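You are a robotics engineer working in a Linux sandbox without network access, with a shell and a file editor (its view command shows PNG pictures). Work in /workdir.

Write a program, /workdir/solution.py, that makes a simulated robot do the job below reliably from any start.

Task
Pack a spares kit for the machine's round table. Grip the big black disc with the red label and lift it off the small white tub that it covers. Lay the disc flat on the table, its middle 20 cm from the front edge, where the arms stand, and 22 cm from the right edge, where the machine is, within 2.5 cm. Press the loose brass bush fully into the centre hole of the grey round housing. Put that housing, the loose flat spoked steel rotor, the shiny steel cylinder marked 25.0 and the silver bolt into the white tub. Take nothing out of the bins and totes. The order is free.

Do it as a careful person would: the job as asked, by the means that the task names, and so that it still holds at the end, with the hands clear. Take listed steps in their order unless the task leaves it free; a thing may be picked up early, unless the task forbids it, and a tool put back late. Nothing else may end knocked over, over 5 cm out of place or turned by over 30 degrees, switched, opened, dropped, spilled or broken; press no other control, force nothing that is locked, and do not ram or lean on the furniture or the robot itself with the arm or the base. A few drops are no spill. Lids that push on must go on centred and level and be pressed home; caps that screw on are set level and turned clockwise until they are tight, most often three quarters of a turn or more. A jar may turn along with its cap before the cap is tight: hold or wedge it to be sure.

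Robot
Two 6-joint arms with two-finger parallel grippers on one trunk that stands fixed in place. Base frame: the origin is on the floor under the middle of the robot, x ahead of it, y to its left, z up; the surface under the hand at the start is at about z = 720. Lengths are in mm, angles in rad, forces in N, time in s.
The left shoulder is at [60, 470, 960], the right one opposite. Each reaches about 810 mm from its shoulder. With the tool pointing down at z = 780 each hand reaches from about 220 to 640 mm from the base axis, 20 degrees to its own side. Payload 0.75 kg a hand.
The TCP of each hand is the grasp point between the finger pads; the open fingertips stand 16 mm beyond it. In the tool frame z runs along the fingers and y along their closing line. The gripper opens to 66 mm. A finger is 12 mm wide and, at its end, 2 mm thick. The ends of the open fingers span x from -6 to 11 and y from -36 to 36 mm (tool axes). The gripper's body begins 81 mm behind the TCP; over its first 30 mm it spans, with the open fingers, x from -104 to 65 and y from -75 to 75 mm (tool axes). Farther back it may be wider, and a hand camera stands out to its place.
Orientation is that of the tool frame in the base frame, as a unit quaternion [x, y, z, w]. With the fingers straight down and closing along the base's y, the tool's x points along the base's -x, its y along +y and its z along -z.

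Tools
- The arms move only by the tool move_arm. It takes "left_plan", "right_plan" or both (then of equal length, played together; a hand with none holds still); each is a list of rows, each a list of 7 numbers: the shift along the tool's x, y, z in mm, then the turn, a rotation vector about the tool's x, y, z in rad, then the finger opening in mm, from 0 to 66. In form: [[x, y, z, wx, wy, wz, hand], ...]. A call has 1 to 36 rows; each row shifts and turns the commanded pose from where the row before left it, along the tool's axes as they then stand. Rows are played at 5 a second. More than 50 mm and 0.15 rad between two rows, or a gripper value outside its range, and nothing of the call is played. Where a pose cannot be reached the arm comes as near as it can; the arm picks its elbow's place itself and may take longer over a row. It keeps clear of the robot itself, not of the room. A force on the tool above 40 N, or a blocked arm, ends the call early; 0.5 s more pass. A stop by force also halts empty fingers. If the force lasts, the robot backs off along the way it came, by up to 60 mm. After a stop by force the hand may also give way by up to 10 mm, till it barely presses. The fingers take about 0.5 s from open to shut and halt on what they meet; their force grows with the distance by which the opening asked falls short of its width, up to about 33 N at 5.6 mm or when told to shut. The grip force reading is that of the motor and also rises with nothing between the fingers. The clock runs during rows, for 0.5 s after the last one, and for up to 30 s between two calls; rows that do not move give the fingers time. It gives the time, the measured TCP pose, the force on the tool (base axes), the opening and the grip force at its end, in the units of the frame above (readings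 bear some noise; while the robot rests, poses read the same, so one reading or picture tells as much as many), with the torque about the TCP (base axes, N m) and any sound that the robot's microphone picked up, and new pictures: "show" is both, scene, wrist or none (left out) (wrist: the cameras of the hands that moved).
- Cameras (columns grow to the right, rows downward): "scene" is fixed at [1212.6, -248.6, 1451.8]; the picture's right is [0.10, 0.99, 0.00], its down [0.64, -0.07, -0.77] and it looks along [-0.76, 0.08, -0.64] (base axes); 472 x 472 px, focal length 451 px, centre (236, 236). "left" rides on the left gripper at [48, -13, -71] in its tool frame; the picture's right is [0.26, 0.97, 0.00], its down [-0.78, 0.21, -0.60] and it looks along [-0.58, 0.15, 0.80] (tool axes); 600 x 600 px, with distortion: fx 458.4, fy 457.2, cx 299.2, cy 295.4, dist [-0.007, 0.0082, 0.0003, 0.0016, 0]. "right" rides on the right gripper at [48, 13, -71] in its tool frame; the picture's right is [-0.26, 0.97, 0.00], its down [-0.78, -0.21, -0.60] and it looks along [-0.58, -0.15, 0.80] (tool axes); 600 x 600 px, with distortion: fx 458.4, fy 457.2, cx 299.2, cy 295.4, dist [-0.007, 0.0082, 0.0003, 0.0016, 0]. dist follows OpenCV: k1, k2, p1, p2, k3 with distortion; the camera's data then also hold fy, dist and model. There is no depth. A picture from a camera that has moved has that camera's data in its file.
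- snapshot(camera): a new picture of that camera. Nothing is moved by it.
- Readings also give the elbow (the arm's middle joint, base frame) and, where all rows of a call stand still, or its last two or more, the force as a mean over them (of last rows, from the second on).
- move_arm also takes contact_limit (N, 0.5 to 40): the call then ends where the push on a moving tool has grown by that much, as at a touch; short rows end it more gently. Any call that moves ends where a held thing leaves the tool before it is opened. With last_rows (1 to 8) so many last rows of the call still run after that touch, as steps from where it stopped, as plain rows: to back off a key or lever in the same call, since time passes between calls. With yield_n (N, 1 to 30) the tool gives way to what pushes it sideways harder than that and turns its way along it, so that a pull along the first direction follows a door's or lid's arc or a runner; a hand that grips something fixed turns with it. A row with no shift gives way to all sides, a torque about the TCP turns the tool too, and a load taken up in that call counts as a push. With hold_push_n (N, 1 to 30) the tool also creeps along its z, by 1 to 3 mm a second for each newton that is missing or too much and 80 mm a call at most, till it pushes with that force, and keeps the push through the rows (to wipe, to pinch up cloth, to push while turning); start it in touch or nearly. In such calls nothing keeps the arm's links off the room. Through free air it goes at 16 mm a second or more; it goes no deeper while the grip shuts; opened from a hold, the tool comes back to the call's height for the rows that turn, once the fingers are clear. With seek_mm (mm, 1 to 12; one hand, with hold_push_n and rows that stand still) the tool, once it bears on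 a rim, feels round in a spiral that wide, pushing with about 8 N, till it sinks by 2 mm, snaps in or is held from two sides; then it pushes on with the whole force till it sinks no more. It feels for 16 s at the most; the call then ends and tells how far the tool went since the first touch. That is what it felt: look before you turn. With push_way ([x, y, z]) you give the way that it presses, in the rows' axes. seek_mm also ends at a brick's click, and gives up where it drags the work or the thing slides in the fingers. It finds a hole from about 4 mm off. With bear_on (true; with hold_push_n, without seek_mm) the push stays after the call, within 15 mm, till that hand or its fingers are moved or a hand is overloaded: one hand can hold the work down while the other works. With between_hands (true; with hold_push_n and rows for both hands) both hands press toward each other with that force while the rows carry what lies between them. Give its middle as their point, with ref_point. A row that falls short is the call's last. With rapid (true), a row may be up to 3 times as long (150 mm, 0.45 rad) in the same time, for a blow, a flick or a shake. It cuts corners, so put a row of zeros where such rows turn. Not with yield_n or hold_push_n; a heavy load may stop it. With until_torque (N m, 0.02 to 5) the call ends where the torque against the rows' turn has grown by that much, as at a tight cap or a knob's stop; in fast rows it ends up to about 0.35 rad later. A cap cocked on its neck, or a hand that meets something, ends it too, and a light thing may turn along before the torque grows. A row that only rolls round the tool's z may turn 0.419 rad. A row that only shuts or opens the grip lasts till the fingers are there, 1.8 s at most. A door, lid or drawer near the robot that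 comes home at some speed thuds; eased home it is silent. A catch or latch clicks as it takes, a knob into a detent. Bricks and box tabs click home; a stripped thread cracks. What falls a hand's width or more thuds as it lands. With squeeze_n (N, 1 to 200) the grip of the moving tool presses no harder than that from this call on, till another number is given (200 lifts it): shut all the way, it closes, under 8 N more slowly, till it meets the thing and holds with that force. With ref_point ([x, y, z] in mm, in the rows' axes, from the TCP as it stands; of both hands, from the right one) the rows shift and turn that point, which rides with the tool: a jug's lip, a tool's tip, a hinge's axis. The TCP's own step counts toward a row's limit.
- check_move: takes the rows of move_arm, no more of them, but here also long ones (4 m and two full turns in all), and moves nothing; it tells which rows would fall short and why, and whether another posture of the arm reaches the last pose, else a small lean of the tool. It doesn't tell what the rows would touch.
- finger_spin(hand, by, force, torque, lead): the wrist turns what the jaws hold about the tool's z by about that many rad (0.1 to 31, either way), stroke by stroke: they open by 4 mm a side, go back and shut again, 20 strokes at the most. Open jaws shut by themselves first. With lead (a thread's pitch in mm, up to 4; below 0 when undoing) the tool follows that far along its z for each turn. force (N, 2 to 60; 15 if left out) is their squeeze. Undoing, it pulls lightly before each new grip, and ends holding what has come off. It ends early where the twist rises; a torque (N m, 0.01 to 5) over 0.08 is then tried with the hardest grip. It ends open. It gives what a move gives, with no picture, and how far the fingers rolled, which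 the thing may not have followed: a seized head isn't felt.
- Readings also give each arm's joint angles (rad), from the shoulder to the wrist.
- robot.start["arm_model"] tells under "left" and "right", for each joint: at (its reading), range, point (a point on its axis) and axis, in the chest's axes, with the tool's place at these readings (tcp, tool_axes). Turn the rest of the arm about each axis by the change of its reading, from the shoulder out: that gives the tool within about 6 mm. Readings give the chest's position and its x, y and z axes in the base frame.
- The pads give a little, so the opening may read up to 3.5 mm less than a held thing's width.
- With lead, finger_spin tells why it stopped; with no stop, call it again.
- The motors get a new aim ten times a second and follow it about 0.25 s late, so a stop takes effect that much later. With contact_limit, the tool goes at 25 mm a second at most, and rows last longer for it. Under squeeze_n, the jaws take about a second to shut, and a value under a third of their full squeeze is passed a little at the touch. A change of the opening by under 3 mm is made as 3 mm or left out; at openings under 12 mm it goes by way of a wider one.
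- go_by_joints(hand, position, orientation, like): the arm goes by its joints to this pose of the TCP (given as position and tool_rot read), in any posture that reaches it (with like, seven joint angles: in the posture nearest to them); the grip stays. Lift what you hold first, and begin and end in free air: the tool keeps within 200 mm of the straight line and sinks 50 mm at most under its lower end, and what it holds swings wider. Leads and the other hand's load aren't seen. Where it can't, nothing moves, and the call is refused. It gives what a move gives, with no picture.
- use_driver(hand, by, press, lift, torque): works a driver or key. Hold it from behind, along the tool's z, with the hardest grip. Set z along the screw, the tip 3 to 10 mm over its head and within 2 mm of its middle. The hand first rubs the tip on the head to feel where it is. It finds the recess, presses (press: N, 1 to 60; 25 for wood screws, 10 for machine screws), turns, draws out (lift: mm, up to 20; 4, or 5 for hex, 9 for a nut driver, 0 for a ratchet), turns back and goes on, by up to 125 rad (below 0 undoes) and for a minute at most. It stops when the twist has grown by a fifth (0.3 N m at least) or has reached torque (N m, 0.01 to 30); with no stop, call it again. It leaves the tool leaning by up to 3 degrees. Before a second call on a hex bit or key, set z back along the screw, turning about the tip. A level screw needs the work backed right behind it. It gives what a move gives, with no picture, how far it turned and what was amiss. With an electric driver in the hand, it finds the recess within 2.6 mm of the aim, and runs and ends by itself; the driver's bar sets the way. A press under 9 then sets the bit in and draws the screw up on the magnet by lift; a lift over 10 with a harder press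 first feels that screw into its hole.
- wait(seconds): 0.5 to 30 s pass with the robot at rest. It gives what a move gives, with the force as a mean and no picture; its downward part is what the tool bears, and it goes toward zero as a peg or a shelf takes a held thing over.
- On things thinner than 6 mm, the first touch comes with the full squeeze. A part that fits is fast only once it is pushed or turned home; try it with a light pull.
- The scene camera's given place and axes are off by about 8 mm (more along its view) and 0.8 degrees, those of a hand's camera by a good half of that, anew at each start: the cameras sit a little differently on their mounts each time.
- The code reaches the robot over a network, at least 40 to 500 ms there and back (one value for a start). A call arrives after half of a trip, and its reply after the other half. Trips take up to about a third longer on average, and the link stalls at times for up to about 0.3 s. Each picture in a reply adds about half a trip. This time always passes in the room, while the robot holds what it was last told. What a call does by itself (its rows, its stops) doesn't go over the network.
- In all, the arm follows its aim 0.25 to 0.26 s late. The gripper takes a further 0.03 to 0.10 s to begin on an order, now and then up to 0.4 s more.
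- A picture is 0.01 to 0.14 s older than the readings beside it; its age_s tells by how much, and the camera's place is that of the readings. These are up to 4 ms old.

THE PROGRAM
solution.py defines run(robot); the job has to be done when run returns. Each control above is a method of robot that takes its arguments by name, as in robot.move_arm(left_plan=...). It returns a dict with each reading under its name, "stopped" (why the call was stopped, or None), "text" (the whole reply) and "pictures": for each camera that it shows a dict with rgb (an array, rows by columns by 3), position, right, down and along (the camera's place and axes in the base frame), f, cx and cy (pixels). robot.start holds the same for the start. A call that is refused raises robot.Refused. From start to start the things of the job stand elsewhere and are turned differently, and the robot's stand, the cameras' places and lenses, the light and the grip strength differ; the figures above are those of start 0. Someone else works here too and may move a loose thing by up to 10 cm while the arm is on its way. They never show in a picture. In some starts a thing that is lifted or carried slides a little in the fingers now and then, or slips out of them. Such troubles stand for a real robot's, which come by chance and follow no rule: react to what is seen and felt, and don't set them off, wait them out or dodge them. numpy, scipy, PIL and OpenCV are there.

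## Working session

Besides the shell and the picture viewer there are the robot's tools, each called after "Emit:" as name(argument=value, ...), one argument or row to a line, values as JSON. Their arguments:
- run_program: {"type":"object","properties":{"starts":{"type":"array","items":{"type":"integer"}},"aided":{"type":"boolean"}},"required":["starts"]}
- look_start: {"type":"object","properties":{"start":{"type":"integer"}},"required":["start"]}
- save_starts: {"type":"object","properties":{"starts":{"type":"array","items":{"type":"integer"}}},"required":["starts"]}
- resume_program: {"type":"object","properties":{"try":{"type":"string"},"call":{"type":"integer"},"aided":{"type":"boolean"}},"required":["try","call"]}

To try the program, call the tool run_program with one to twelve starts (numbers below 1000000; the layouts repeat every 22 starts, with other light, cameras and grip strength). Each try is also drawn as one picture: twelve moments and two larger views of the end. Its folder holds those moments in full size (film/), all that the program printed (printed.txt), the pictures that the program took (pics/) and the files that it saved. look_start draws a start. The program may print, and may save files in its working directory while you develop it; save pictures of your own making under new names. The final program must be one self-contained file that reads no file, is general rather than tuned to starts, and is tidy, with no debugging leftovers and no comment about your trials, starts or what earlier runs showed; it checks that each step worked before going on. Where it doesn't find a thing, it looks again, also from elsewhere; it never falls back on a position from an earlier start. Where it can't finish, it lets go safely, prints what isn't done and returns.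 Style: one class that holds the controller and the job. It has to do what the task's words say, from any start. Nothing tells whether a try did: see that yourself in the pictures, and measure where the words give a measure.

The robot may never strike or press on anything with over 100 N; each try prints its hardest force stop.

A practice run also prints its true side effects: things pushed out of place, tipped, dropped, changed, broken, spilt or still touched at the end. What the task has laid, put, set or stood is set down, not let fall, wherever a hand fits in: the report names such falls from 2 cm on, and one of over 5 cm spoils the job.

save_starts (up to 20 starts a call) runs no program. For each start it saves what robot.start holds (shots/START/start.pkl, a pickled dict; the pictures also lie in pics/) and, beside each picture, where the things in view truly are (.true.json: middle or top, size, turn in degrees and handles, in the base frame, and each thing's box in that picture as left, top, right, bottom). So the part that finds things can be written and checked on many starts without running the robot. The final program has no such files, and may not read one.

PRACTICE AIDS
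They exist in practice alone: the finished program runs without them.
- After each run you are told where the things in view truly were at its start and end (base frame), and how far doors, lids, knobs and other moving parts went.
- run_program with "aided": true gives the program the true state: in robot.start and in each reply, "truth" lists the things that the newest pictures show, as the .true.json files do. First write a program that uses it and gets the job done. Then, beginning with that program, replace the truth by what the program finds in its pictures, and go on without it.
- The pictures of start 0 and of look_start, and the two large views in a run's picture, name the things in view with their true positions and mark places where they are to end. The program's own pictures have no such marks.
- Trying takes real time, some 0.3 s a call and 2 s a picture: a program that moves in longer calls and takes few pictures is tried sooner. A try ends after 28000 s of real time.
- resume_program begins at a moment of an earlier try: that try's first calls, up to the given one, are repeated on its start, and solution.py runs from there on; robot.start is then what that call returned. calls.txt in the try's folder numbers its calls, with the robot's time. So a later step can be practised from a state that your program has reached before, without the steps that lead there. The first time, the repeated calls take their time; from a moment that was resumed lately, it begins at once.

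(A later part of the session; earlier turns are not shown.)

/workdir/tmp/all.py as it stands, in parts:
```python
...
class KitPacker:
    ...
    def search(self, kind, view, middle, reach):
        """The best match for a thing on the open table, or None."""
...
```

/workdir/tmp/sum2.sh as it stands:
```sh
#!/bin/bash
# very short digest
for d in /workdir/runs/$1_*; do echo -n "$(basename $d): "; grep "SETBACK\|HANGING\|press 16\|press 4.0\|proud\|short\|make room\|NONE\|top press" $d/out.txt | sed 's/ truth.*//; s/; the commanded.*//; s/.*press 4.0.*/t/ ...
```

Emit:
run_program(
  starts=[220,221,222,223,224,225,226,227],
  aided=true,
)

```text
start 220: the program ran to its end; ended at 667 s after 294 calls; force stops 0; side effects: none; picture: runs/034_start220/film.png
truly, at the start (base frame, mm): disc middle [540.0, -162.0, 773.0], turned -90.0 degrees; tall housing middle [369.0, -25.0, 735.0], turned -38.0 degrees; rotor middle [528.0, 176.0, 726.0], turned -57.0 degrees; weighing tub middle [540.0, -162.0, 750.0], turned -90.0 degrees; setting master middle [475.0, 62.0, 732.0], turned -155.0 degrees; bolt middle [365.0, -327.0, 729.0], turned 2.0 degrees; brass bush middle [430.0, -2.0, 726.0], turned -90.0 degrees; parts scale tare button middle [394.0, 263.0, 739.0], slid to -0.0 (shut 0.0, open 2.0); parts scale middle [480.0, 318.0, 729.0], turned -90.0 degrees
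truly, at the end (base frame, mm): disc middle [522.0, -370.0, 748.0], turned -111.0 degrees; stores table top [520.0, -150.0, 720.0], turned -90.0 degrees; tall housing middle [564.0, -167.0, 739.0], turned -101.0 degrees; rotor middle [519.0, -163.0, 755.0], turned -120.0 degrees; weighing tub middle [541.0, -166.0, 750.0], turned -89.0 degrees; setting master middle [517.0, -165.0, 736.0], turned 144.0 degrees; bolt middle [559.0, -130.0, 733.0], turned 4.0 degrees; parts scale tare button middle [394.0, 263.0, 739.0], slid to -0.0 (shut 0.0, open 2.0); parts scale middle [480.0, 318.0, 729.0], turned -90.0 degrees; brass bush middle [564.0, -167.0, 747.0], turned -148.0 degrees
truly, parts that move: parts scale tare button slides from 0 (shut) to 2 (open) mm: -0 at the start, -0 to -0 on the way, -0 at the end
Setback: the right arm was stopped in row 4 (right hand): the held thing left the tool; the commanded pose is now the measured one
Setback: the right arm was stopped in row 4 (right hand): the held thing left the tool; the commanded pose is now the measured one
Setback: the bolt is not between the fingers
Setback: the right arm was stopped in row 3 (right hand): the held thing left the tool; the commanded pose is now the measured one
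Setback: the right arm was stopped in row 3 (right hand): the held thing left the tool; the commanded pose is now the measured one
The kit is packed.

start 221: the program ran to its end; ended at 573 s after 254 calls; force stops 0; side effects: none; picture: runs/034_start221/film.png
truly, at the start (base frame, mm): disc middle [592.0, -100.0, 773.0], turned -90.0 degrees; stores table top [520.0, -150.0, 720.0], turned -90.0 degrees; tall housing middle [377.0, -123.0, 735.0], turned -162.0 degrees; rotor middle [657.0, 174.0, 726.0], turned -120.0 degrees; weighing tub middle [592.0, -100.0, 750.0], turned -90.0 degrees; setting master middle [536.0, 125.0, 732.0], turned 164.0 degrees; bolt middle [451.0, -191.0, 729.0], turned 65.0 degrees; brass bush middle [482.0, 60.0, 726.0], turned -90.0 degrees; parts scale tare button middle [446.0, 325.0, 739.0], slid to -0.0 (shut 0.0, open 2.0); parts scale middle [532.0, 380.0, 729.0], turned -90.0 degrees
truly, at the end (base frame, mm): disc middle [519.0, -380.0, 748.0], turned -128.0 degrees; stores table top [520.0, -150.0, 720.0], turned -90.0 degrees; tall housing middle [617.0, -107.0, 739.0], turned 149.0 degrees; rotor middle [575.0, -101.0, 758.0], turned 171.0 degrees; weighing tub middle [593.0, -104.0, 750.0], turned -93.0 degrees; setting master middle [570.0, -98.0, 736.0], turned 86.0 degrees; bolt middle [613.0, -70.0, 733.0], turned -3.0 degrees; parts scale tare button middle [446.0, 325.0, 739.0], slid to -0.0 (shut 0.0, open 2.0); parts scale middle [532.0, 380.0, 729.0], turned -90.0 degrees
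truly, parts that move: parts scale tare button slides from 0 (shut) to 2 (open) mm: -0 at the start, -0 to -0 on the way, -0 at the end
Setback: the bolt is not between the fingers
The kit is packed.

start 222: the program ran to its end; ended at 640 s after 233 calls; force stops 0; side effects: none; picture: runs/034_start222/film.png
truly, at the start (base frame, mm): disc middle [522.0, 0.0, 773.0], turned -90.0 degrees; stores table top [320.0, -50.0, 720.0], turned -90.0 degrees; tall housing middle [324.0, 77.0, 735.0], turned -18.0 degrees; rotor middle [323.0, 299.0, 726.0], turned 15.0 degrees; weighing tub middle [522.0, 0.0, 750.0], turned -90.0 degrees; setting master middle [495.0, 266.0, 732.0], turned 134.0 degrees; bolt middle [402.0, 32.0, 729.0], turned -117.0 degrees; brass bush middle [412.0, 160.0, 726.0], turned -90.0 degrees; parts scale tare button middle [376.0, 425.0, 739.0], slid to -0.0 (shut 0.0, open 2.0)
truly, at the end (base frame, mm): disc middle [321.0, -281.0, 748.0], turned -55.0 degrees; stores table top [320.0, -50.0, 720.0], turned -90.0 degrees; tall housing middle [544.0, -5.0, 739.0], turned -84.0 degrees; rotor middle [503.0, 2.0, 755.0], turned 18.0 degrees; weighing tub middle [522.0, 2.0, 750.0], turned -91.0 degrees; setting master middle [498.0, 4.0, 736.0], turned 116.0 degrees; bolt middle [538.0, 39.0, 733.0], turned -179.0 degrees; parts scale tare button middle [376.0, 425.0, 739.0], slid to -0.0 (shut 0.0, open 2.0); parts scale middle [462.0, 480.0, 729.0], turned -90.0 degrees
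truly, parts that move: parts scale tare button slides from 0 (shut) to 2 (open) mm: -0 at the start, -0 to -0 on the way, -0 at the end
The kit is packed.

start 223: the program ran to its end; ended at 549 s after 225 calls; force stops 0; side effects: none; picture: runs/034_start223/film.png
truly, at the start (base frame, mm): disc middle [490.0, -139.0, 773.0], turned -90.0 degrees; tall housing middle [308.0, -26.0, 735.0], turned 72.0 degrees; rotor middle [468.0, 184.0, 726.0], turned 73.0 degrees; weighing tub middle [490.0, -139.0, 750.0], turned -90.0 degrees; setting master middle [473.0, 81.0, 732.0], turned -142.0 degrees; bolt middle [339.0, -165.0, 729.0], turned 160.0 degrees; brass bush middle [380.0, 21.0, 726.0], turned -90.0 degrees; parts scale tare button middle [344.0, 286.0, 739.0], slid to -0.0 (shut 0.0, open 2.0); parts scale middle [430.0, 341.0, 729.0], turned -90.0 degrees
truly, at the end (base frame, mm): disc middle [475.0, -331.0, 748.0], turned -109.0 degrees; stores table top [470.0, -100.0, 720.0], turned -90.0 degrees; tall housing middle [499.0, -151.0, 739.0], turned 11.0 degrees; rotor middle [457.0, -143.0, 758.0], turned -15.0 degrees; weighing tub middle [475.0, -146.0, 750.0], turned -92.0 degrees; setting master middle [452.0, -144.0, 736.0], turned 127.0 degrees; bolt middle [488.0, -110.0, 733.0], turned 177.0 degrees; parts scale tare button middle [344.0, 286.0, 739.0], slid to -0.0 (shut 0.0, open 2.0); parts scale middle [430.0, 341.0, 729.0], turned -90.0 degrees; brass bush middle [499.0, -151.0, 747.0], turned -162.0 degrees
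truly, parts that move: parts scale tare button slides from 0 (shut) to 2 (open) mm: -0 at the start, -0 to -0 on the way, -0 at the end
Setback: the right arm was stopped in row 11 (right hand): the held thing left the tool; the commanded pose is now the measured one
Setback: the left arm was stopped in row 12 (left hand): the held thing left the tool; the commanded pose is now the measured one
Setback: the left arm was stopped in row 11 (left hand): the held thing left the tool; the commanded pose is now the measured one
The kit is packed.

start 224: the program ran to its end; ended at 538 s after 237 calls; force stops 0; side effects: none; picture: runs/034_start224/film.png
truly, at the start (base frame, mm): disc middle [521.0, -100.0, 773.0], turned -90.0 degrees; tall housing middle [331.0, -46.0, 735.0], turned 0.0 degrees; rotor middle [524.0, 228.0, 726.0], turned -132.0 degrees; weighing tub middle [521.0, -100.0, 750.0], turned -90.0 degrees; setting master middle [595.0, 80.0, 732.0], turned -111.0 degrees; bolt middle [290.0, -208.0, 729.0], turned 26.0 degrees; brass bush middle [411.0, 60.0, 726.0], turned -90.0 degrees; parts scale tare button middle [375.0, 325.0, 739.0], slid to -0.0 (shut 0.0, open 2.0); parts scale middle [461.0, 380.0, 729.0], turned -90.0 degrees
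truly, at the end (base frame, mm): disc middle [421.0, -379.0, 748.0], turned -160.0 degrees; tall housing middle [546.0, -105.0, 739.0], turned -67.0 degrees; rotor middle [502.0, -99.0, 755.0], turned 130.0 degrees; weighing tub middle [521.0, -101.0, 750.0], turned -90.0 degrees; setting master middle [498.0, -96.0, 736.0], turned -91.0 degrees; bolt middle [535.0, -64.0, 733.0], turned 0.0 degrees; parts scale tare button middle [375.0, 325.0, 739.0], slid to -0.0 (shut 0.0, open 2.0); parts scale middle [461.0, 380.0, 729.0], turned -90.0 degrees
truly, parts that move: parts scale tare button slides from 0 (shut) to 2 (open) mm: -0 at the start, -0 to -0 on the way, -0 at the end
Setback: the bush doesn't enter the hole
The kit is packed.

start 225: the program ran to its end; ended at 558 s after 226 calls; force stops 0; side effects: none; picture: runs/034_start225/film.png
truly, at the start (base frame, mm): disc middle [490.0, -10.0, 773.0], turned -90.0 degrees; stores table top [470.0, -100.0, 720.0], turned -90.0 degrees; tall housing middle [294.0, 121.0, 735.0], turned -174.0 degrees; rotor middle [541.0, 247.0, 726.0], turned 75.0 degrees; weighing tub middle [490.0, -10.0, 750.0], turned -90.0 degrees; setting master middle [631.0, 170.0, 732.0], turned -74.0 degrees; bolt middle [337.0, 51.0, 729.0], turned -125.0 degrees; brass bush middle [380.0, 150.0, 726.0], turned -90.0 degrees; parts scale tare button middle [344.0, 415.0, 739.0], slid to -0.0 (shut 0.0, open 2.0); parts scale middle [430.0, 470.0, 729.0], turned -90.0 degrees
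truly, at the end (base frame, mm): disc middle [474.0, -326.0, 748.0], turned -162.0 degrees; stores table top [470.0, -100.0, 720.0], turned -90.0 degrees; tall housing middle [486.0, 11.0, 739.0], turned -120.0 degrees; rotor middle [491.0, -32.0, 755.0], turned 102.0 degrees; weighing tub middle [489.0, -12.0, 750.0], turned -88.0 degrees; bolt middle [523.0, 3.0, 733.0], turned -90.0 degrees; parts scale middle [430.0, 470.0, 729.0], turned -90.0 degrees; batch card middle [370.0, 690.0, 720.0], turned -90.0 degrees
truly, parts that move: parts scale tare button slides from 0 (shut) to 2 (open) mm: -0 at the start, -0 to -0 on the way, -0 at the end
The kit is packed.

start 226: the program ran to its end; ended at 597 s after 229 calls; force stops 0; side effects: none; picture: runs/034_start226/film.png
truly, at the start (base frame, mm): disc middle [559.0, -50.0, 773.0], turned -90.0 degrees; stores table top [470.0, -100.0, 720.0], turned -90.0 degrees; tall housing middle [368.0, 76.0, 735.0], turned 104.0 degrees; rotor middle [426.0, 279.0, 726.0], turned -141.0 degrees; weighing tub middle [559.0, -50.0, 750.0], turned -90.0 degrees; setting master middle [524.0, 113.0, 732.0], turned 61.0 degrees; bolt middle [436.0, -28.0, 729.0], turned -54.0 degrees; brass bush middle [449.0, 110.0, 726.0], turned -90.0 degrees; parts scale tare button middle [413.0, 375.0, 739.0], slid to -0.0 (shut 0.0, open 2.0)
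truly, at the end (base frame, mm): disc middle [468.0, -331.0, 748.0], turned -143.0 degrees; stores table top [470.0, -100.0, 720.0], turned -90.0 degrees; tall housing middle [584.0, -59.0, 739.0], turned 33.0 degrees; rotor middle [544.0, -52.0, 755.0], turned 129.0 degrees; weighing tub middle [560.0, -55.0, 750.0], turned -91.0 degrees; setting master middle [537.0, -50.0, 736.0], turned -18.0 degrees; parts scale tare button middle [413.0, 375.0, 739.0], slid to -0.0 (shut 0.0, open 2.0); parts scale middle [499.0, 430.0, 729.0], turned -90.0 degrees
truly, parts that move: parts scale tare button slides from 0 (shut) to 2 (open) mm: -0 at the start, -0 to -0 on the way, -0 at the end
The kit is packed.

start 227: the program ran to its end; ended at 582 s after 262 calls; force stops 0; side effects: none; picture: runs/034_start227/film.png
truly, at the start (base frame, mm): disc middle [490.0, -44.0, 773.0], turned -90.0 degrees; tall housing middle [327.0, -25.0, 735.0], turned 12.0 degrees; rotor middle [355.0, 205.0, 726.0], turned -132.0 degrees; weighing tub middle [490.0, -44.0, 750.0], turned -90.0 degrees; setting master middle [507.0, 190.0, 732.0], turned 157.0 degrees; bolt middle [325.0, -86.0, 729.0], turned 169.0 degrees; brass bush middle [380.0, 116.0, 726.0], turned -90.0 degrees; parts scale tare button middle [344.0, 381.0, 739.0], slid to -0.0 (shut 0.0, open 2.0)
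truly, at the end (base frame, mm): disc middle [468.0, -281.0, 748.0], turned -125.0 degrees; stores table top [470.0, -50.0, 720.0], turned -90.0 degrees; tall housing middle [509.0, -53.0, 739.0], turned -59.0 degrees; rotor middle [467.0, -43.0, 755.0], turned 141.0 degrees; weighing tub middle [486.0, -47.0, 750.0], turned -96.0 degrees; setting master middle [463.0, -40.0, 736.0], turned 62.0 degrees; parts scale tare button middle [344.0, 381.0, 739.0], slid to -0.0 (shut 0.0, open 2.0); parts scale middle [430.0, 436.0, 729.0], turned -90.0 degrees
truly, parts that move: parts scale tare button slides from 0 (shut) to 2 (open) mm: -0 at the start, -0 to -0 on the way, -0 at the end
Setback: the bush doesn't enter the hole
The kit is packed.
```

```bash
cd /workdir; tmp/sum2.sh 034; grep -n -B14 -A6 -m1 "SETBACK" runs/034_start220/out.txt | sed 's/  */ /g' | cut -c1-150; grep -A60 -m1 "SETBACK" runs/034_start220/out.txt | grep "SETBACK\|grip\|see\|err.*bolt" | sed 's/  */ /g' | cut -c1-130
```

```text
034_start220: t P tp [-2.9 -6.3 -2. ] pr-0.14T [90] SETBACK the held thing left the tool [107] SETBACK the held thing left the tool [121] SETBACK the bolt is not between the fingers [138] SETBACK the held thing left the tool [155] SETBACK the held thing left the tool s8 s-1 s7 [254] no-rotor [256] no-rotor s0 

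034_start221: t t P tp [-1. 2.3 1.7] pr0.27T [122] SETBACK the bolt is not between the fingers s2 s0 s0 s2 

034_start222: t P tp [ 0. -1.3 0.5] pr0.12T [80] no-bolt s5 s0 s4 [179] no-rotor s0 [213] no-rotor 

034_start223: t P tp [-1.7 4.1 0.6] pr0.45T s0 [123] SETBACK the held thing left the tool s0 s0 [176] SETBACK the left arm was stopped in row 12 (left hand): the held thing left the tool [182] no-rotor [194] SETBACK the left arm was stopped in row 11 (left hand): the held thing left the tool s4 

034_start224: t P t P [81] SETBACK the bush doesn't enter the hole t P tp [-2.9 5.4 1.8] pr0.3T s1 s0 s2 s0 [218] no-rotor 

034_start225: t t P tp [-1.4 0.3 -0.4] pr0.15T s2 [101] no-bolt s0 s4 s0 

034_start226: t P H tp [-1.7 3.8 -0.5] pr0.08T s4 s0 s2 [189] no-rotor [191] no-rotor s1 

034_start227: t P t t P [87] SETBACK the bush doesn't enter the hole t t P tp [-2.5 4.9 0.1] pr0.11T [128] no-bolt s1 s1 s0 s1 [242] no-rotor 

79-[75] mv r t 195.5 to [356. -27. 768.] err [ 0.9 -0.1 3. ] D 498 F [5.0, 6.9, -1.5] gap 12.2 
80-[76] press 27.0 [353.2 -32.9 765.3] [5.4, 9.4, 23.1]
81-[77] top press [-2.9 -6.3 -2. ]
82-[78] mv r t 202.3 to [356. -27. 793.] err [ 1.1 -1.3 -0.1] D 498 F [0.8, 1.0, -2.2] gap 12.2 
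83-[80] see bushed housing [351.9 -33.7 719.1] yaw 0 fit 0.85 view 0.96 truth ([364.0, -35.0, 735.0], 720.0, -36.0, 0)
84-[80] -> [351.7 -34. 719.8]
85-[80] proud -0.14 True [736.0, 749.0]
86-[80] grip bolt right lean 5.0 yaw 3.94 cost 3.32 draw [0. 0. 0.] []
87-[82] mv r t 211.0 to [ 347. -328. 814.] err [ 0.4 -0.7 1.3] D 308 F [2.2, 1.3, -4.1] gap 28.1 
88-[83] see bolt [ 358.8 -328.3 720. ] yaw 4 fit 0.88 view 1.00 truth ([365.0, -327.0, 729.0], 720.0, 2.0, 0)
89-[83] -> [ 358.8 -328.3 720. ]
90-[84] mv r t 214.1 to [ 352. -329. 775.] err [1.5 1.4 4. ] D 309 F [0.9, 1.1, 1.1] gap 28.1 
91-[85] mv r t 216.2 to [ 353. -329. 760.] err [-0.1 -0.2 1.2] D 309 F [-2.4, 0.0, 1.6] gap 28.1 
92-[86] mv r t 218.6 to [ 355. -329. 740.] err [-1.6 -1. -1.4] D 311 F [-4.9, -3.2, -2.3] gap 28.1 
93:[90] SETBACK the right arm was stopped in row 4 (right hand): the held thing left the tool; the commanded pose is now the measured one
94-[93] mv r t 229.5 to [ 356. -329. 801.] err [-1.5 -0.9 -1.7] D 312 F [-3.6, -2.6, -0.7] gap 12.1 
95-[95] mv r t 235.2 to [ 357. -307. 920.] err [ 0.1 -1.3 -3.2] D 447 F [-5.7, -2.9, -3.0] gap 65.9 
96-[96] see bolt [ 361.6 -328.9 720. ] yaw 2 fit 0.88 view 1.00 truth ([366.0, -329.0, 729.0], 720.0, 2.0, 0)
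97-[96] -> [ 361.7 -329.1 720. ]
98-[96] grip bolt right lean 5.0 yaw 2.21 cost 3.33 draw [0. 0. 0.] []
99-[98] mv r t 241.1 to [ 351. -329. 814.] err [ 1.1 -0.6 -0. ] D 312 F [-0.9, -1.6, -2.7] gap 27.7 
[90] SETBACK the right arm was stopped in row 4 (right hand): the held thing left the tool; the commanded pose is now the measured
[96] see bolt [ 361.6 -328.9 720. ] yaw 2 fit 0.88 view 1.00 truth ([366.0, -329.0, 729.0], 720.0, 2.0, 0)
[96] grip bolt right lean 5.0 yaw 2.21 cost 3.33 draw [0. 0. 0.] []
[99] see bolt [ 358.5 -329.6 720. ] yaw 3 fit 0.88 view 1.00 truth ([366.0, -329.0, 729.0], 720.0, 2.0, 0)
[107] SETBACK the right arm was stopped in row 4 (right hand): the held thing left the tool; the commanded pose is now the measure
[113] see bolt [ 362.1 -333.3 720. ] yaw -2 fit 0.90 view 1.00 truth ([367.0, -333.0, 729.0], 720.0, -4.0, 0)
[113] grip bolt right lean 5.0 yaw -2.04 cost 3.35 draw [0. 0. 0.] []
[116] see bolt [ 360.1 -333.6 720. ] yaw -2 fit 0.89 view 1.00 truth ([367.0, -333.0, 729.0], 720.0, -4.0, 0)
[121] SETBACK the bolt is not between the fingers
[127] see bolt [ 360.7 -335.1 720. ] yaw -0 fit 0.90 view 1.00 truth ([367.0, -334.0, 729.0], 720.0, -3.0, 0)
[127] grip bolt right lean 5.0 yaw -0.09 cost 3.34 draw [0. 0. 0.] []
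[130] see bolt [ 359.3 -334.2 720. ] yaw -1 fit 0.88 view 1.00 truth ([367.0, -334.0, 729.0], 720.0, -3.0, 0)
[138] SETBACK the right arm was stopped in row 3 (right hand): the held thing left the tool; the commanded pose is now the measure
[144] see bolt [ 362.1 -335.1 720. ] yaw -0 fit 0.90 view 1.00 truth ([368.0, -334.0, 729.0], 720.0, -3.0, 0)
[144] grip bolt right lean 5.0 yaw -0.41 cost 3.34 draw [0. 0. 0.] []
[147] see bolt [ 359.8 -334.9 720. ] yaw -1 fit 0.89 view 1.00 truth ([368.0, -334.0, 729.0], 720.0, -3.0, 0)
[155] SETBACK the right arm was stopped in row 3 (right hand): the held thing left the tool; the commanded pose is now the measure
[161] see bolt [ 361.9 -337.9 720. ] yaw -1 fit 0.89 view 1.00 truth ([368.0, -336.0, 729.0], 720.0, -3.0, 0)
[161] grip bolt right lean 5.0 yaw -0.76 cost 3.34 draw [0. 0. 0.] []
[164] see bolt [ 360.5 -337.3 720. ] yaw -1 fit 0.89 view 1.00 truth ([368.0, -336.0, 729.0], 720.0, -3.0, 0)
```

```bash
cd /workdir; cat > tmp/t53.py <<'EOF'
import re,sys,glob,numpy as np
np.set_printoptions(suppress=True,precision=1)
for f in sys.argv[1:]:
    lines=open(f+'/out.txt').read().split('\n'); b=h=None; last=''; hand=None; print(f[5:],end=': ')
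    for l in lines:
        m=re.search(r'grip bush (\w+) lean (\S+)',l)
        if m: hand=m[1]; print('\n   grip',hand,m[2],end=' ')
        m=re.search(r'see (bush|housing) .*truth \(\[(.*?)\], ([\d.]+), \S+, (\d+)',l)
        if m:
            v=(np.array(eval(m[2])),float(m[3]),int(m[4]))
            if m[1]=='bush': b=v
            else: h=v
        m=re.search(r'press (4|16)\.0',l)
        if m: last=m[1]
        m=re.search(r'\] rel \[(.*)\]',l)
        if m and last:
            sh=np.array([60,470 if hand=='left' else -470]); u=h[0][:2]-sh; u/=np.linalg.norm(u); R=np.array([u,[-u[1],u[0]]])
            r=np.array(m[1].split(),float)
            print(f"| {'t' if last=='4' else 'P'} {R@r[:2]} z{r[2]:.1f} T{R@(b[0]-h[0])[:2]} z{b[1]-720:.0f} {b[2]}°",end=' '); last=''
        if 'HANGING' in l: print('H',end=' ')
        if 'enter' in l: print('FAIL',end=' ')
    print()
EOF
python3 tmp/t53.py runs/032_* runs/034_* | sed 's/  */ /g; s/\[ /[/g'
```

```text
032_start0: 
 grip right 10.0 | t [-1.9 -1. ] z22.0 T[-3. -0.9] z22 1° | t [-0.4 -0.3] z21.3 T[-0.6 0.8] z22 1° | P [-0.7 -0.1] z21.3 T[-2.2 -0.3] z21 3° | t [0.6 -0. ] z19.9 T[0. 0.] z20 2° | P [0.5 -0. ] z17.3 T[0. 0.] z17 2° 
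032_start18: 
 grip left 0.0 | t [0.8 0.4] z18.8 T[0. 0.] z20 1° | P [1.1 0.6] z15.3 T[0. 0.] z17 1° 
032_start19: 
 grip left 0.0 | t [-0.9 -0.4] z22.1 T[0. 0.] z20 0° | P [-0.9 -0.4] z20.0 T[0. 0.] z18 0° H 
032_start21: 
 grip left 20.0 
 grip left 10.0 | t [-0.2 -0.2] z20.2 T[0. 0.] z20 1° | P [-1.1 -0.4] z18.5 T[0. 0.] z17 0° 
034_start220: 
 grip right 10.0 | t [-1.2 0. ] z21.8 T[0. 0.] z20 1° | P [-1.5 0.2] z18.8 T[0. 0.] z17 1° 
034_start221: 
 grip left 10.0 | t [1.5 0.3] z21.7 T[0.6 0.8] z22 1° | t [0.6 -0. ] z19.7 T[0. 0.] z20 1° | P [0.6 -0. ] z17.0 T[0.8 -0.6] z17 1° 
034_start222: 
 grip left 0.0 | t [0.9 -0.1] z18.8 T[0. 0.] z21 0° | P [1.1 0.1] z15.3 T[0. 0.] z17 0° 
034_start223: 
 grip left 10.0 | t [0.3 0.2] z20.5 T[0. 0.] z21 0° | P [0.4 0.1] z17.4 T[0. 0.] z17 1° 
034_start224: 
 grip left 10.0 | t [-0.1 -0. ] z21.4 T[0. 0.] z21 0° | P [0.2 -0. ] z20.9 T[0. 0.] z21 1° | t [0. 0.] z21.1 T[0. 0.] z21 0° | P [0.4 -0. ] z21.1 T[0.9 -0.5] z21 1° FAIL 
 grip left 10.0 | t [0.5 -0.1] z20.6 T[0. 0.] z21 0° | P [0.8 0. ] z17.4 T[0. 0.] z18 1° 
034_start225: 
 grip left 0.0 | t [2.1 0.2] z22.2 T[2.2 -0.3] z22 0° | t [-0.5 -0.5] z22.0 T[-1.4 -0.3] z22 0° | P [0.3 0.1] z17.2 T[0. 0.] z17 1° 
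034_start226: 
 grip left 5.0 | t [0.4 -0.1] z23.6 T[1.4 0.2] z22 0° | P [-2.4 -0.5] z20.3 T[-0.8 0.6] z17 6° H 
034_start227: 
 grip left 10.0 | t [-0.7 -0.7] z22.0 T[-0.5 -0.9] z22 0° | P [2.3 -0.8] z23.2 T[0.9 -0.5] z24 1° | t [-1.8 -1.3] z21.2 T[-2.7 -0.8] z22 1° | t [-0. -0.4] z20.8 T[-1.4 -0.4] z22 1° | P [0.3 -0.4] z20.1 T[-1.4 -0.4] z21 2° FAIL 
 grip left 10.0 | t [-1.2 0.4] z21.2 T[-1.8 0.9] z22 1° | t [0.6 -1.1] z21.8 T[0.4 -1.4] z22 0° | P [-0.6 -0.1] z17.8 T[0. 0.] z17 2° 
```

```bash
cd /workdir; wc -l src/*.py; cat src/h_job.py
```

```text
  159 src/a_geometry.py
  269 src/b_vision.py
  112 src/c_classify.py
  119 src/d_room.py
  263 src/e_control.py
  252 src/f_seeing.py
  148 src/g_planning.py
  492 src/h_job.py
 1814 total

    # ------------------------------------------------------------ handling

    def holder(self, kind):
        return next((arm for arm in self.arms.values() if arm.held and arm.held.kind == kind), None)

    def close_in(self, grip, kind):
        """Brings the open fingers before a thing, aiming anew by sight. False if it has been moved."""
        arm, rot, planned = grip.arm, grip.rot, self.things[kind]

        def stays():
            thing = self.things[kind]
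            return span(planned.base, thing.base) < 15 and (kind != "bolt" or abs(wrap(thing.yaw - planned.yaw)) < 0.2)

        def view_before(distance):
            self.travel(arm, grip_place(self.things[kind], rot) - distance * rot[:, 2], rot)
            return self.take_view(arm)

        self.set_opening(arm, GRIPS[kind].opening)
        if kind != "disc" and not self.spot(kind, view_before(75.0 if kind == "bolt" else 90.0), 130.0):
            self.find(kind)
        if stays() and kind != "bolt" and not self.confirm(kind, view_before(70.0 if kind == "disc" else headroom(kind, rot))):
            self.find(kind)
        self.set_opening(arm, GRIPS[kind].opening)
        return stays()

    def lower(self, arm, p, rot):
        """Goes slowly to a pose among things, and fails if something is in the way."""
        self.move(arm, (p, rot), step=12.0, free=False)
        if span(arm.p, p) > 2 or not -3 < arm.p[2] - p[2] < 1.5:
            self.move(arm, (p, rot), free=False)
        if span(arm.p, p) > 4 or abs(arm.p[2] - p[2]) > 6.5:
            raise Setback(f"something is in the way of the {arm.hand} hand")

    def shut_on(self, arm, thing, lean):
        self.set_opening(arm, 0.0)
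        self.play(arm, [arm.command] * 2)
        offset = (thing.base - arm.p) @ arm.rot
        if thing.kind != "tub":
            offset[1] = 0.0
        arm.held = Record(kind=thing.kind, lean=lean, offset=offset, axis=heading(thing.yaw) @ arm.rot,
                          corners=(corners_of(thing) - arm.p) @ arm.rot, borne=False, lifted=False)
        self.check_hold(arm)

    def check_hold(self, arm):
        if not grips(arm):
            raise Setback(f"the {arm.held.kind} is not between the fingers")

    def forget_hold(self, arm):
        """Takes it that the held thing now stands below where it was in the hand."""
        held, base, arm.held = arm.held, at_height(foot_of(arm), 0), None
        covers = held.kind == "disc" and span(base, self.things["tub"].base) < 30
        self.things[held.kind] = set_at(self.things[held.kind], base + covers * COVER_HEIGHT * UP,
                                        bearing(arm.rot @ held.axis))

    def take(self, kind, onward):
        """Picks a thing up with a grip that suits what comes next, and returns the arm."""
        if self.holder(kind):
            return self.holder(kind)
        self.empty_hands()
        for _ in range(5):
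            grip = self.plan_grip(kind, onward)
            if grip is None:
                self.beyond_grip = kind
                raise Setback(f"no hand gets at the {kind}")
            self.log('grip', kind, grip.arm.hand, 'lean', np.degrees(grip.lean), 'yaw', np.degrees(tool_yaw(grip.rot)), 'cost', grip.cost, 'draw', grip.draw.path[-1] - grip.draw.path[0], grip.draw.blockers)
            if self.things[kind].level > TABLE:
                self.lane = np.c_[grip.draw.path[:, :2], np.tile([SHAPES[kind].radius + 6, 0], (len(grip.draw.path), 1))]
            if grip.draw.blockers:
                self.stop_over(grip.draw.blockers[0], self.arms.values())
            elif self.close_in(grip, kind):
                break
        else:
            raise Setback(f"the {kind} doesn't keep its place")
        arm, rot, thing = grip.arm, grip.rot, self.things[kind]
        p = grip_place(thing, rot)
        before = p - headroom(kind, rot) * rot[:, 2]
        if np.linalg.norm(arm.p - before) > 25:
            self.travel(arm, before - 15 * rot[:, 2], rot)
        self.settle(arm, before, rot)
        self.lower(arm, p, rot)
        self.shut_on(arm, thing, grip.lean)
        self.lift(arm, grip.draw.path[-1] - grip.draw.path[0])
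        return arm

    def lift(self, arm, shift):
        """Slides the gripped thing by shift, and lifts it there. The disc draws the tub along."""
        thing, p, rot = self.things[arm.held.kind], arm.p + shift, arm.rot
        if thing.level > TABLE:
            tub = self.things.get("tub", Record(kind="tub", yaw=0.0))
            self.tub_home = at_height(thing.base, 0) if self.tub_home is None else self.tub_home
            self.things["tub"] = set_at(tub, at_height(thing.base + shift, 0))
        if shift.any():
            self.move(arm, (p, rot), step=8.0, free=False)
        arm.held.borne = True
        for _ in range(2):
            if not arm.held.lifted:
                self.move(arm, (p + 14 * UP, rot), step=10.0)
                arm.held.lifted = arm.p[2] > p[2] + 6
        self.check_hold(arm)
        if not arm.held.lifted:
            raise Setback(f"the {thing.kind} doesn't come up")

    def bring_down(self, arm, path, rot):
        """Takes the held thing's foot over to a path and down along it; returns how far above the end it stays."""
        places = np.array(path) - rot @ arm.held.offset
        self.travel(arm, places[0], rot)
        self.settle(arm, places[0], rot)
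        self.check_hold(arm)
        self.move(arm, *[(p, rot) for p in places[1:-1]], (places[-1] - 2 * UP, rot), step=12.0, free=False)
        self.check_hold(arm)
        return arm.p[2] - places[-1][2]

    def put_down(self, arm, base, rot):
        """Sets the held thing down on the table, lets go and draws the fingers clear."""
        kind = arm.held.kind
        try:
            if self.bring_down(arm, [base + 20 * UP, base], rot) > overlap(kind) + 4:
                raise Setback(f"the {kind} has met something on its way down")
        except Setback:
            if kind != "disc" and grips(arm) and span(foot_of(arm), base) < 20:
                self.clutter = np.vstack([self.clutter, [*base[:2], SHAPES[kind].radius, CLUTTER_HEIGHT]])
            raise
        self.let_go(arm, GRIPS[kind].opening, 45.0)

    def let_go(self, arm, opening, rise):
        self.forget_hold(arm)
        self.play(arm, [led_pose(arm, arm.q, 0)])
        self.set_opening(arm, opening)
        if arm.gap < opening - 2.5:  # fingers that are spread against two walls would take them along
            self.set_opening(arm, arm.gap - 3)
        self.move(arm, (arm.p + rise * UP, arm.rot), step=15.0, free=False)

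    def stop_over(self, kind, takers):
        """Sets a thing down at a free place where one of these arms reaches it easily."""
        arm = self.take(kind, lambda arm, lean: self.plan_stopover(arm, lean, kind, takers))
        pose = self.plan_stopover(arm, arm.held.lean, kind, takers)
        if pose is None:
            raise Setback(f"there is no room for the {kind}")
        self.log('stopover', kind, pose.base)
        self.put_down(arm, pose.base, pose.rot)

    def empty_hands(self):
        for arm in self.arms.values():
            if arm.held:
                self.stop_over(arm.held.kind, self.arms.values())

    def move_tub(self, base, yaw):
        """Takes the tub by a wall to another place: it is lifted while it is empty, and slid after that."""
        tub = self.things["tub"]
        poses = self.plan_pinch(tub, set_at(tub, base, yaw))
        if poses is None:
            raise Setback("no hand gets at the tub")
        here, there = poses
        arm = here.arm
        self.log('pinch', arm.hand, np.degrees(here.lean), np.degrees(tool_yaw(here.rot)), tub.base, '->', base)
        self.set_opening(arm, GRIPS["tub"].opening)
        self.travel(arm, here.p + 45 * UP, here.rot)
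        if not self.confirm("tub", self.take_view(arm)):
            self.find("tub")
            raise Setback("the tub has been moved")
        p = here.p + self.things["tub"].base - tub.base
        self.settle(arm, p + 25 * UP, here.rot)
        self.lower(arm, p, here.rot)
        self.shut_on(arm, self.things["tub"], here.lean)
        if self.packed:
            self.move(arm, (there.p, there.rot), step=8.0, free=False)
            self.let_go(arm, GRIPS["tub"].opening, 45.0)
        else:
            arm.held.borne = arm.held.lifted = True
            self.put_down(arm, base, there.rot)
        self.find("tub")

    def shift_tub(self):
        """Moves the tub to a free place nearby where it can be filled."""
        tub = self.things["tub"]
        places, costs = self.free_places("tub", 88)
        costs += np.linalg.norm(places - tub.base, axis=1) / 30
        costs += np.min([strain(arm, places + 215 * UP) for arm in self.arms.values()], 0)
        for base in places[np.argsort(costs)[:30]]:
            if self.packers(set_at(tub, base)) and self.plan_pinch(tub, set_at(tub, base)):
                self.move_tub(base, tub.yaw)
                return

    def make_room(self, kind):
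        """Moves the nearest neighbour away from a thing that the fingers don't get round."""
        self.find(kind)
        thing = self.things[kind]
        if any(self.stance(arm, thing, lean, GRIPS[kind].opening) for arm in self.arms.values() for lean in LEANS[:5]):
            return
        gaps = {other: beside(thing.base[None], columns_of(t)).min() for other, t in self.things.items()
                if other != kind and (self.uncovered or other not in ("disc", "tub"))}
        nearest = min(gaps, key=gaps.get, default=None)
        self.log('make room', kind, gaps)
        if nearest and gaps[nearest] < 75:
            self.lane = np.array([[*thing.base[:2], 55, 0]])
            if nearest == "tub":
                self.shift_tub()
            else:
                self.stop_over(nearest, self.arms.values())
            self.lane = self.lane[:0]

    # ------------------------------------------------------------ the job

    def lay_disc(self):
        """Lifts the disc off the tub and lays it at its place."""
        there = set_at(self.things["disc"], self.goal)

        def onward(arm, lean):
            return self.stance(arm, there, lean, GRIPS["disc"].opening)

        if not self.holder("disc"):
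            for kind in [kind for kind in self.things if kind not in ("disc", "tub")]:
                if self.holder(kind) or beside(self.goal[None], columns_of(self.things[kind])).min() < SHAPES["disc"].radius + 10:
                    self.stop_over(kind, self.arms.values())
        if self.holder("disc") or span(self.things["disc"].base, self.goal) > 12:
            arm = self.take("disc", onward)
            self.put_down(arm, self.goal, (onward(arm, arm.held.lean) or arm).rot)
        self.lane = self.lane[:0]
        self.find("disc")
        if span(self.things["disc"].base, self.goal) > 12:
            raise Setback("the disc lies off its place")
        self.find("tub")
        self.uncovered = True

    def see_bush(self, arm):
        """Sees where the held bush and the housing truly are, and whether the one sticks in the other."""
        view = self.take_view(arm)
        self.check_hold(arm)
        bush = trace(view, "bush", foot_of(arm), 0.0, 9.0)
        self.log_seen("bush", bush, view)
        if bush:
            arm.held.offset = (bush.base - arm.p) @ arm.rot
        foot = foot_of(arm)
        view.load = [(corners_of(set_at(self.things["bush"], foot)) - arm.p) @ arm.rot]
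        self.place_view(view)
        if foot[2] > TABLE + SEAT + 12:
            hanging = trace(view, "housing", foot - (SEAT + 3) * UP, 0.0, 5.0)
            standing = trace(view, "housing", self.things["housing"].base, 0.0, 14.0)
            if hanging and foot[2] - hanging.base[2] < SEAT + 8 and not (standing and standing.fit > hanging.fit):
                self.log('HANGING', foot - hanging.base)
                self.things["housing"] = set_at(self.things["housing"], at_height(foot, 0))
                return True
        if not self.confirm("housing", view):
            self.move(arm, (arm.p + 25 * UP, arm.rot), step=15.0, free=False)
            self.find("housing")
            raise Setback("the housing has been moved")
        foot, housing = foot_of(arm), self.things["housing"].base
        self.log('rel', foot - housing)
        return foot[2] - housing[2] < SEAT + 3.3 and span(foot, housing) < 1.5

    def move_bush(self, arm, rot, height, step):
        """Takes the bush's foot so high over the hole, aiming off by as much as a push draws the hand aside."""
        foot = self.things["housing"].base + arm.held.aim + (SHAPES["housing"].top + height) * UP
        self.move(arm, (foot - rot @ arm.held.offset, rot), step=step, free=height > 5)

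    def touch_bush(self, arm, rot):
        """Sets the bush lightly on the housing; whether it stands on the hole. If not, the aim is corrected.

        That it stands there tells how far it is from the camera, better than its size does.
        """
        self.move_bush(arm, rot, 0.0, 3.0)
        height = max(self.press(arm, 4.0), 0) - 0.5
        if self.see_bush(arm):
            return True
        foot, hole = foot_of(arm), self.things["housing"].base + SHAPES["housing"].top * UP
        if span(foot, hole) < 0.8:
            return True
        sight = foot + SHAPES["bush"].top * UP - camera_pose(arm, arm.q)[0]
        foot += sight * np.clip(hole[2] + height - foot[2], -2.5, 2.5) / sight[2]
        arm.held.offset = (foot - arm.p) @ arm.rot
        self.log('miss', (foot - hole) @ turn(bearing(hole - arm.shoulder) * UP), 'aim', arm.held.aim)
        miss = (foot - hole) * [1, 1, 0] - 0.3 * heading(bearing(hole - arm.shoulder))
        if np.linalg.norm(miss) > 1.3:
            arm.held.aim = np.clip(arm.held.aim - 0.4 * miss, -3, 3)
        return np.linalg.norm(miss) <= 1.3

    def push_bush(self, arm, rot):
        """Whether the bush comes to stick in the hole: it is seen to have sunk, or it lifts the housing."""
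        pushes = 0
        for _ in range(10):
            if self.touch_bush(arm, rot):
                pushes += 1
                self.press(arm, 16.0)
                if self.see_bush(arm):
                    return True
            self.move_bush(arm, rot, 13.0, 12.0)
            if self.see_bush(arm):
                self.move_bush(arm, rot, -2.0, 3.0)
                self.press(arm, 10.0)
                return True
            if pushes == 2:
                break
        return False

    def enter_bush(self):
        """Takes the bush and pushes it into the hole as far as the fingers let it."""
        for kind in ("bush", "housing"):
            if kind not in self.things:
                self.find(kind)
        for _ in range(2):
            if not self.holder("bush") and not self.plan_grip("bush", self.plan_insertion):
                takers = [arm for arm in self.arms.values()
                          if self.stance(arm, self.things["bush"], LEANS[2], GRIPS["bush"].opening)]
                self.stop_over("housing" if takers else "bush", takers or self.arms.values())
        arm = self.take("bush", self.plan_insertion)
        pose = self.plan_insertion(arm, arm.held.lean)
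        if pose:
            arm.held.aim = 0.9 * heading(bearing(pose.p - arm.shoulder))
            self.travel(arm, pose.p + 45 * UP, pose.rot)
            self.see_bush(arm)
            self.move_bush(arm, pose.rot, 14.0, 12.0)
            self.see_bush(arm)
        if not (pose and self.push_bush(arm, pose.rot)):
            self.stop_over("bush", self.arms.values())
            raise Setback("the bush doesn't enter the hole")
        self.let_go(arm, GRIPS["bush"].width + 2.5, 16.0)
        del self.things["bush"]
        self.things["bushed housing"] = Record(**{**vars(self.things.pop("housing")), "kind": "bushed housing"})
        self.presser = pose

    def press_bush(self):
        """Presses the bush home with the fingertips, until it is heard to snap in and its flange is seen down."""
        kind = "bushed housing"
        if self.presser is None:
            self.enter_bush()
        else:
            self.find(kind)
            self.close_in(self.presser, kind)
        arm, rot = self.presser.arm, self.presser.rot
        for force in PRESSES:
            p = self.things[kind].base + (SEAT + SHAPES["bush"].top + 1) * UP - rot @ (TIP + [3, 0, 0])
            self.set_opening(arm, 12.0)
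            self.move(arm, (p + 10 * UP, rot), (p, rot), step=5.0, free=False)
            self.press(arm, force)
            self.log('top press', arm.p - p)
            if arm.gap > 15:
                self.set_opening(arm, GRIPS["bush"].width + 2.5)
            self.move(arm, (p + 25 * UP, rot), step=15.0, free=False)
            self.set_opening(arm, OPEN)
            view = self.take_view(arm)
            self.confirm(kind, view)
            proud = flange_gap(view, self.things[kind].base)
            self.log('proud', proud, self.snapped, self.robot.truth.get('bush', {}).get('foot_top_z'))
            if proud is not None and (proud < 1.6 if self.snapped else proud < 0.6 and force == PRESSES[-1]):
                return
        raise Setback("the bush is not seen to be home")

    def ready_tub(self):
        """Draws the tub nearer if no arm reaches all over its floor."""
        if not self.packers(self.things["tub"]):
            self.shift_tub()
        if not self.packers(self.things["tub"]):
            raise Setback("the tub is out of reach")

    def pack(self, kind):
        """Puts a thing into the tub."""
        def onward(arm, lean):
            return self.plan_packing(arm, lean, kind, self.things["tub"])

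        if kind in self.packed:
            return
        holder = self.holder(kind)
        if holder and not onward(holder, holder.held.lean):
            self.stop_over(kind, self.packers(self.things["tub"]) or self.arms.values())
        if not self.holder(kind):
            self.empty_hands()
            self.ready_tub()
            if kind not in self.things:
                self.find(kind)
            for _ in range(2):
                if not self.plan_grip(kind, onward):
                    self.stop_over(kind, self.packers(self.things["tub"]))
        arm = self.take(kind, onward)
        pose = onward(arm, arm.held.lean)
        if pose:
            base = at_height(self.things["tub"].base - 28 * heading(tool_yaw(pose.rot)), 75)
            rot = tool_down(tool_yaw(pose.rot), pose.lean)
            self.travel(arm, base - rot @ arm.held.offset, rot)
            if not self.confirm("tub", self.take_view(arm)):
                self.find("tub")
            pose = onward(arm, arm.held.lean)
        if pose is None:
            raise Setback("the tub has been moved out of reach")
        short = self.bring_down(arm, pose.path, pose.rot)
        self.log('short', short)
        if pose.path[-1][2] + short + SHAPES[kind].top > TABLE + SHAPES["tub"].top + 5:
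            raise Setback(f"the {kind} has met something on its way into the tub")
        self.let_go(arm, GRIPS[kind].width + (7 if kind == "bolt" else 5), TABLE + 95 - pose.path[-1][2] - short)
        if not self.lies_in_tub(kind, let_go_there=True):
            raise Setback(f"the {kind} has come down beside the tub")
        self.bolt_side = pose.side

    def lies_in_tub(self, kind, let_go_there=False):
        """Whether a look into the tub shows a thing; one let go in there may be hidden, if it isn't beside it."""
        view, tub = self.find("tub"), self.things["tub"]
        middle = at_height(tub.base, LAYOUT[kind][-1][2])
        if kind == "bolt":
            seen = find_bolt(view, middle, 45.0, lambda points: within(tub, points) > 9, 0.6)
        else:
            seen = detect(view, kind, middle, 40.0)
        self.log('in tub', kind, seen and (seen.base - tub.base) @ turn(tub.yaw * UP), seen and seen.fit)
        if seen is None and let_go_there:
            self.spot(kind, view, 200.0)
        if seen or let_go_there and within(tub, self.things[kind].base) > 0:
            self.packed[kind] = self.things.pop(kind)
        return kind in self.packed

    def return_tub(self):
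        """Slides the tub back to where it stood."""
        for _ in range(3):
            tub = self.things["tub"]
            if span(tub.base, self.tub_home) < 25:
                return
            self.move_tub(self.tub_home, tub.yaw)
        raise Setback("the tub is not back at its place")

    def recover(self):
        """After a setback: draws the hands up, looks for what has been lost, and makes room where it lacked."""
        for arm in self.arms.values():
            if arm.parked:
                continue
            lost = arm.held.kind if arm.held and not (arm.held.lifted and grips(arm)) else None
            if lost:
                arm.strength *= 0.95 if grips(arm) and lost != "tub" else 1.0
                self.forget_hold(arm)
                self.play(arm, [led_pose(arm, arm.q, 0)])
            if arm.held is None and arm.opening == 0:
                self.set_opening(arm, min(arm.gap + 12, OPEN))
            height = max(arm.p[2], min(arm.p[2] + 50, TABLE + 100))
            cramped = arm.cramped
            with suppress(Setback):
                self.move(arm, (np.r_[arm.p[:2], height], arm.rot), step=15.0, free=False)
            if cramped or arm.cramped:
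                self.go_to_joints(arm, np.r_[arm.q[0], EASY_POSTURE])
                arm.cramped = False
            over_tub = lost in LAYOUT and self.uncovered and within(self.things["tub"], self.things[lost].base) > -30
            if lost and not (over_tub and self.lies_in_tub(lost)):
                self.find(lost)
        kind, self.beyond_grip = self.beyond_grip, None
        if kind in self.things:
            self.make_room(kind)

    def attempt(self, step, *arguments):
        """Whether a step of the job gets done within a few tries."""
        for _ in range(ATTEMPTS):
            try:
                if self.upset:
                    self.recover()
                step(*arguments)
                self.upset = False
                return True
            except (Setback, self.robot.Refused) as setback:
                print(f"Setback: {setback}")
                self.log('SETBACK', setback)
                self.upset = True
        return False

    def withdraw(self):
        """Sets down whatever is still held, at a free place or else just where it is, and takes both hands away."""
        with suppress(Setback):
            self.empty_hands()
        for arm in self.arms.values():
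            if arm.held:
                with suppress(Setback):
                    self.move(arm, (arm.p - (foot_of(arm)[2] - TABLE) * UP, arm.rot), step=8.0, free=False)
                self.let_go(arm, GRIPS[arm.held.kind].opening, 70.0)
        for arm in self.arms.values():
            self.set_opening(arm, OPEN)
            self.park(arm)

    def work(self):
        """Does the job step by step, and prints what is left undone."""
        surveyed = self.attempt(self.survey)
        laid = surveyed and self.attempt(self.lay_disc)
        pressed = surveyed and self.attempt(self.press_bush)
        *lower, topmost = LAYOUT
        for kind in lower * 2 + [topmost]:
            if self.uncovered and kind not in self.packed and (self.presser or kind != "bushed housing"):
                self.attempt(self.pack, kind)
        done = {"laying the disc": laid, "pressing the bush home": pressed,
                **{f"packing the {kind}": kind in self.packed for kind in LAYOUT}}
        if self.uncovered:
            done["putting the tub back"] = self.attempt(self.return_tub)
            done["laying the disc"] = self.attempt(self.lay_disc)
        done["clearing the hands"] = self.attempt(self.withdraw)
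        undone = [name for name in done if not done[name]]
        print("Not done: " + ", ".join(undone) if undone else "The kit is packed.")


def run(robot):
    KitPacker(robot).work()
```

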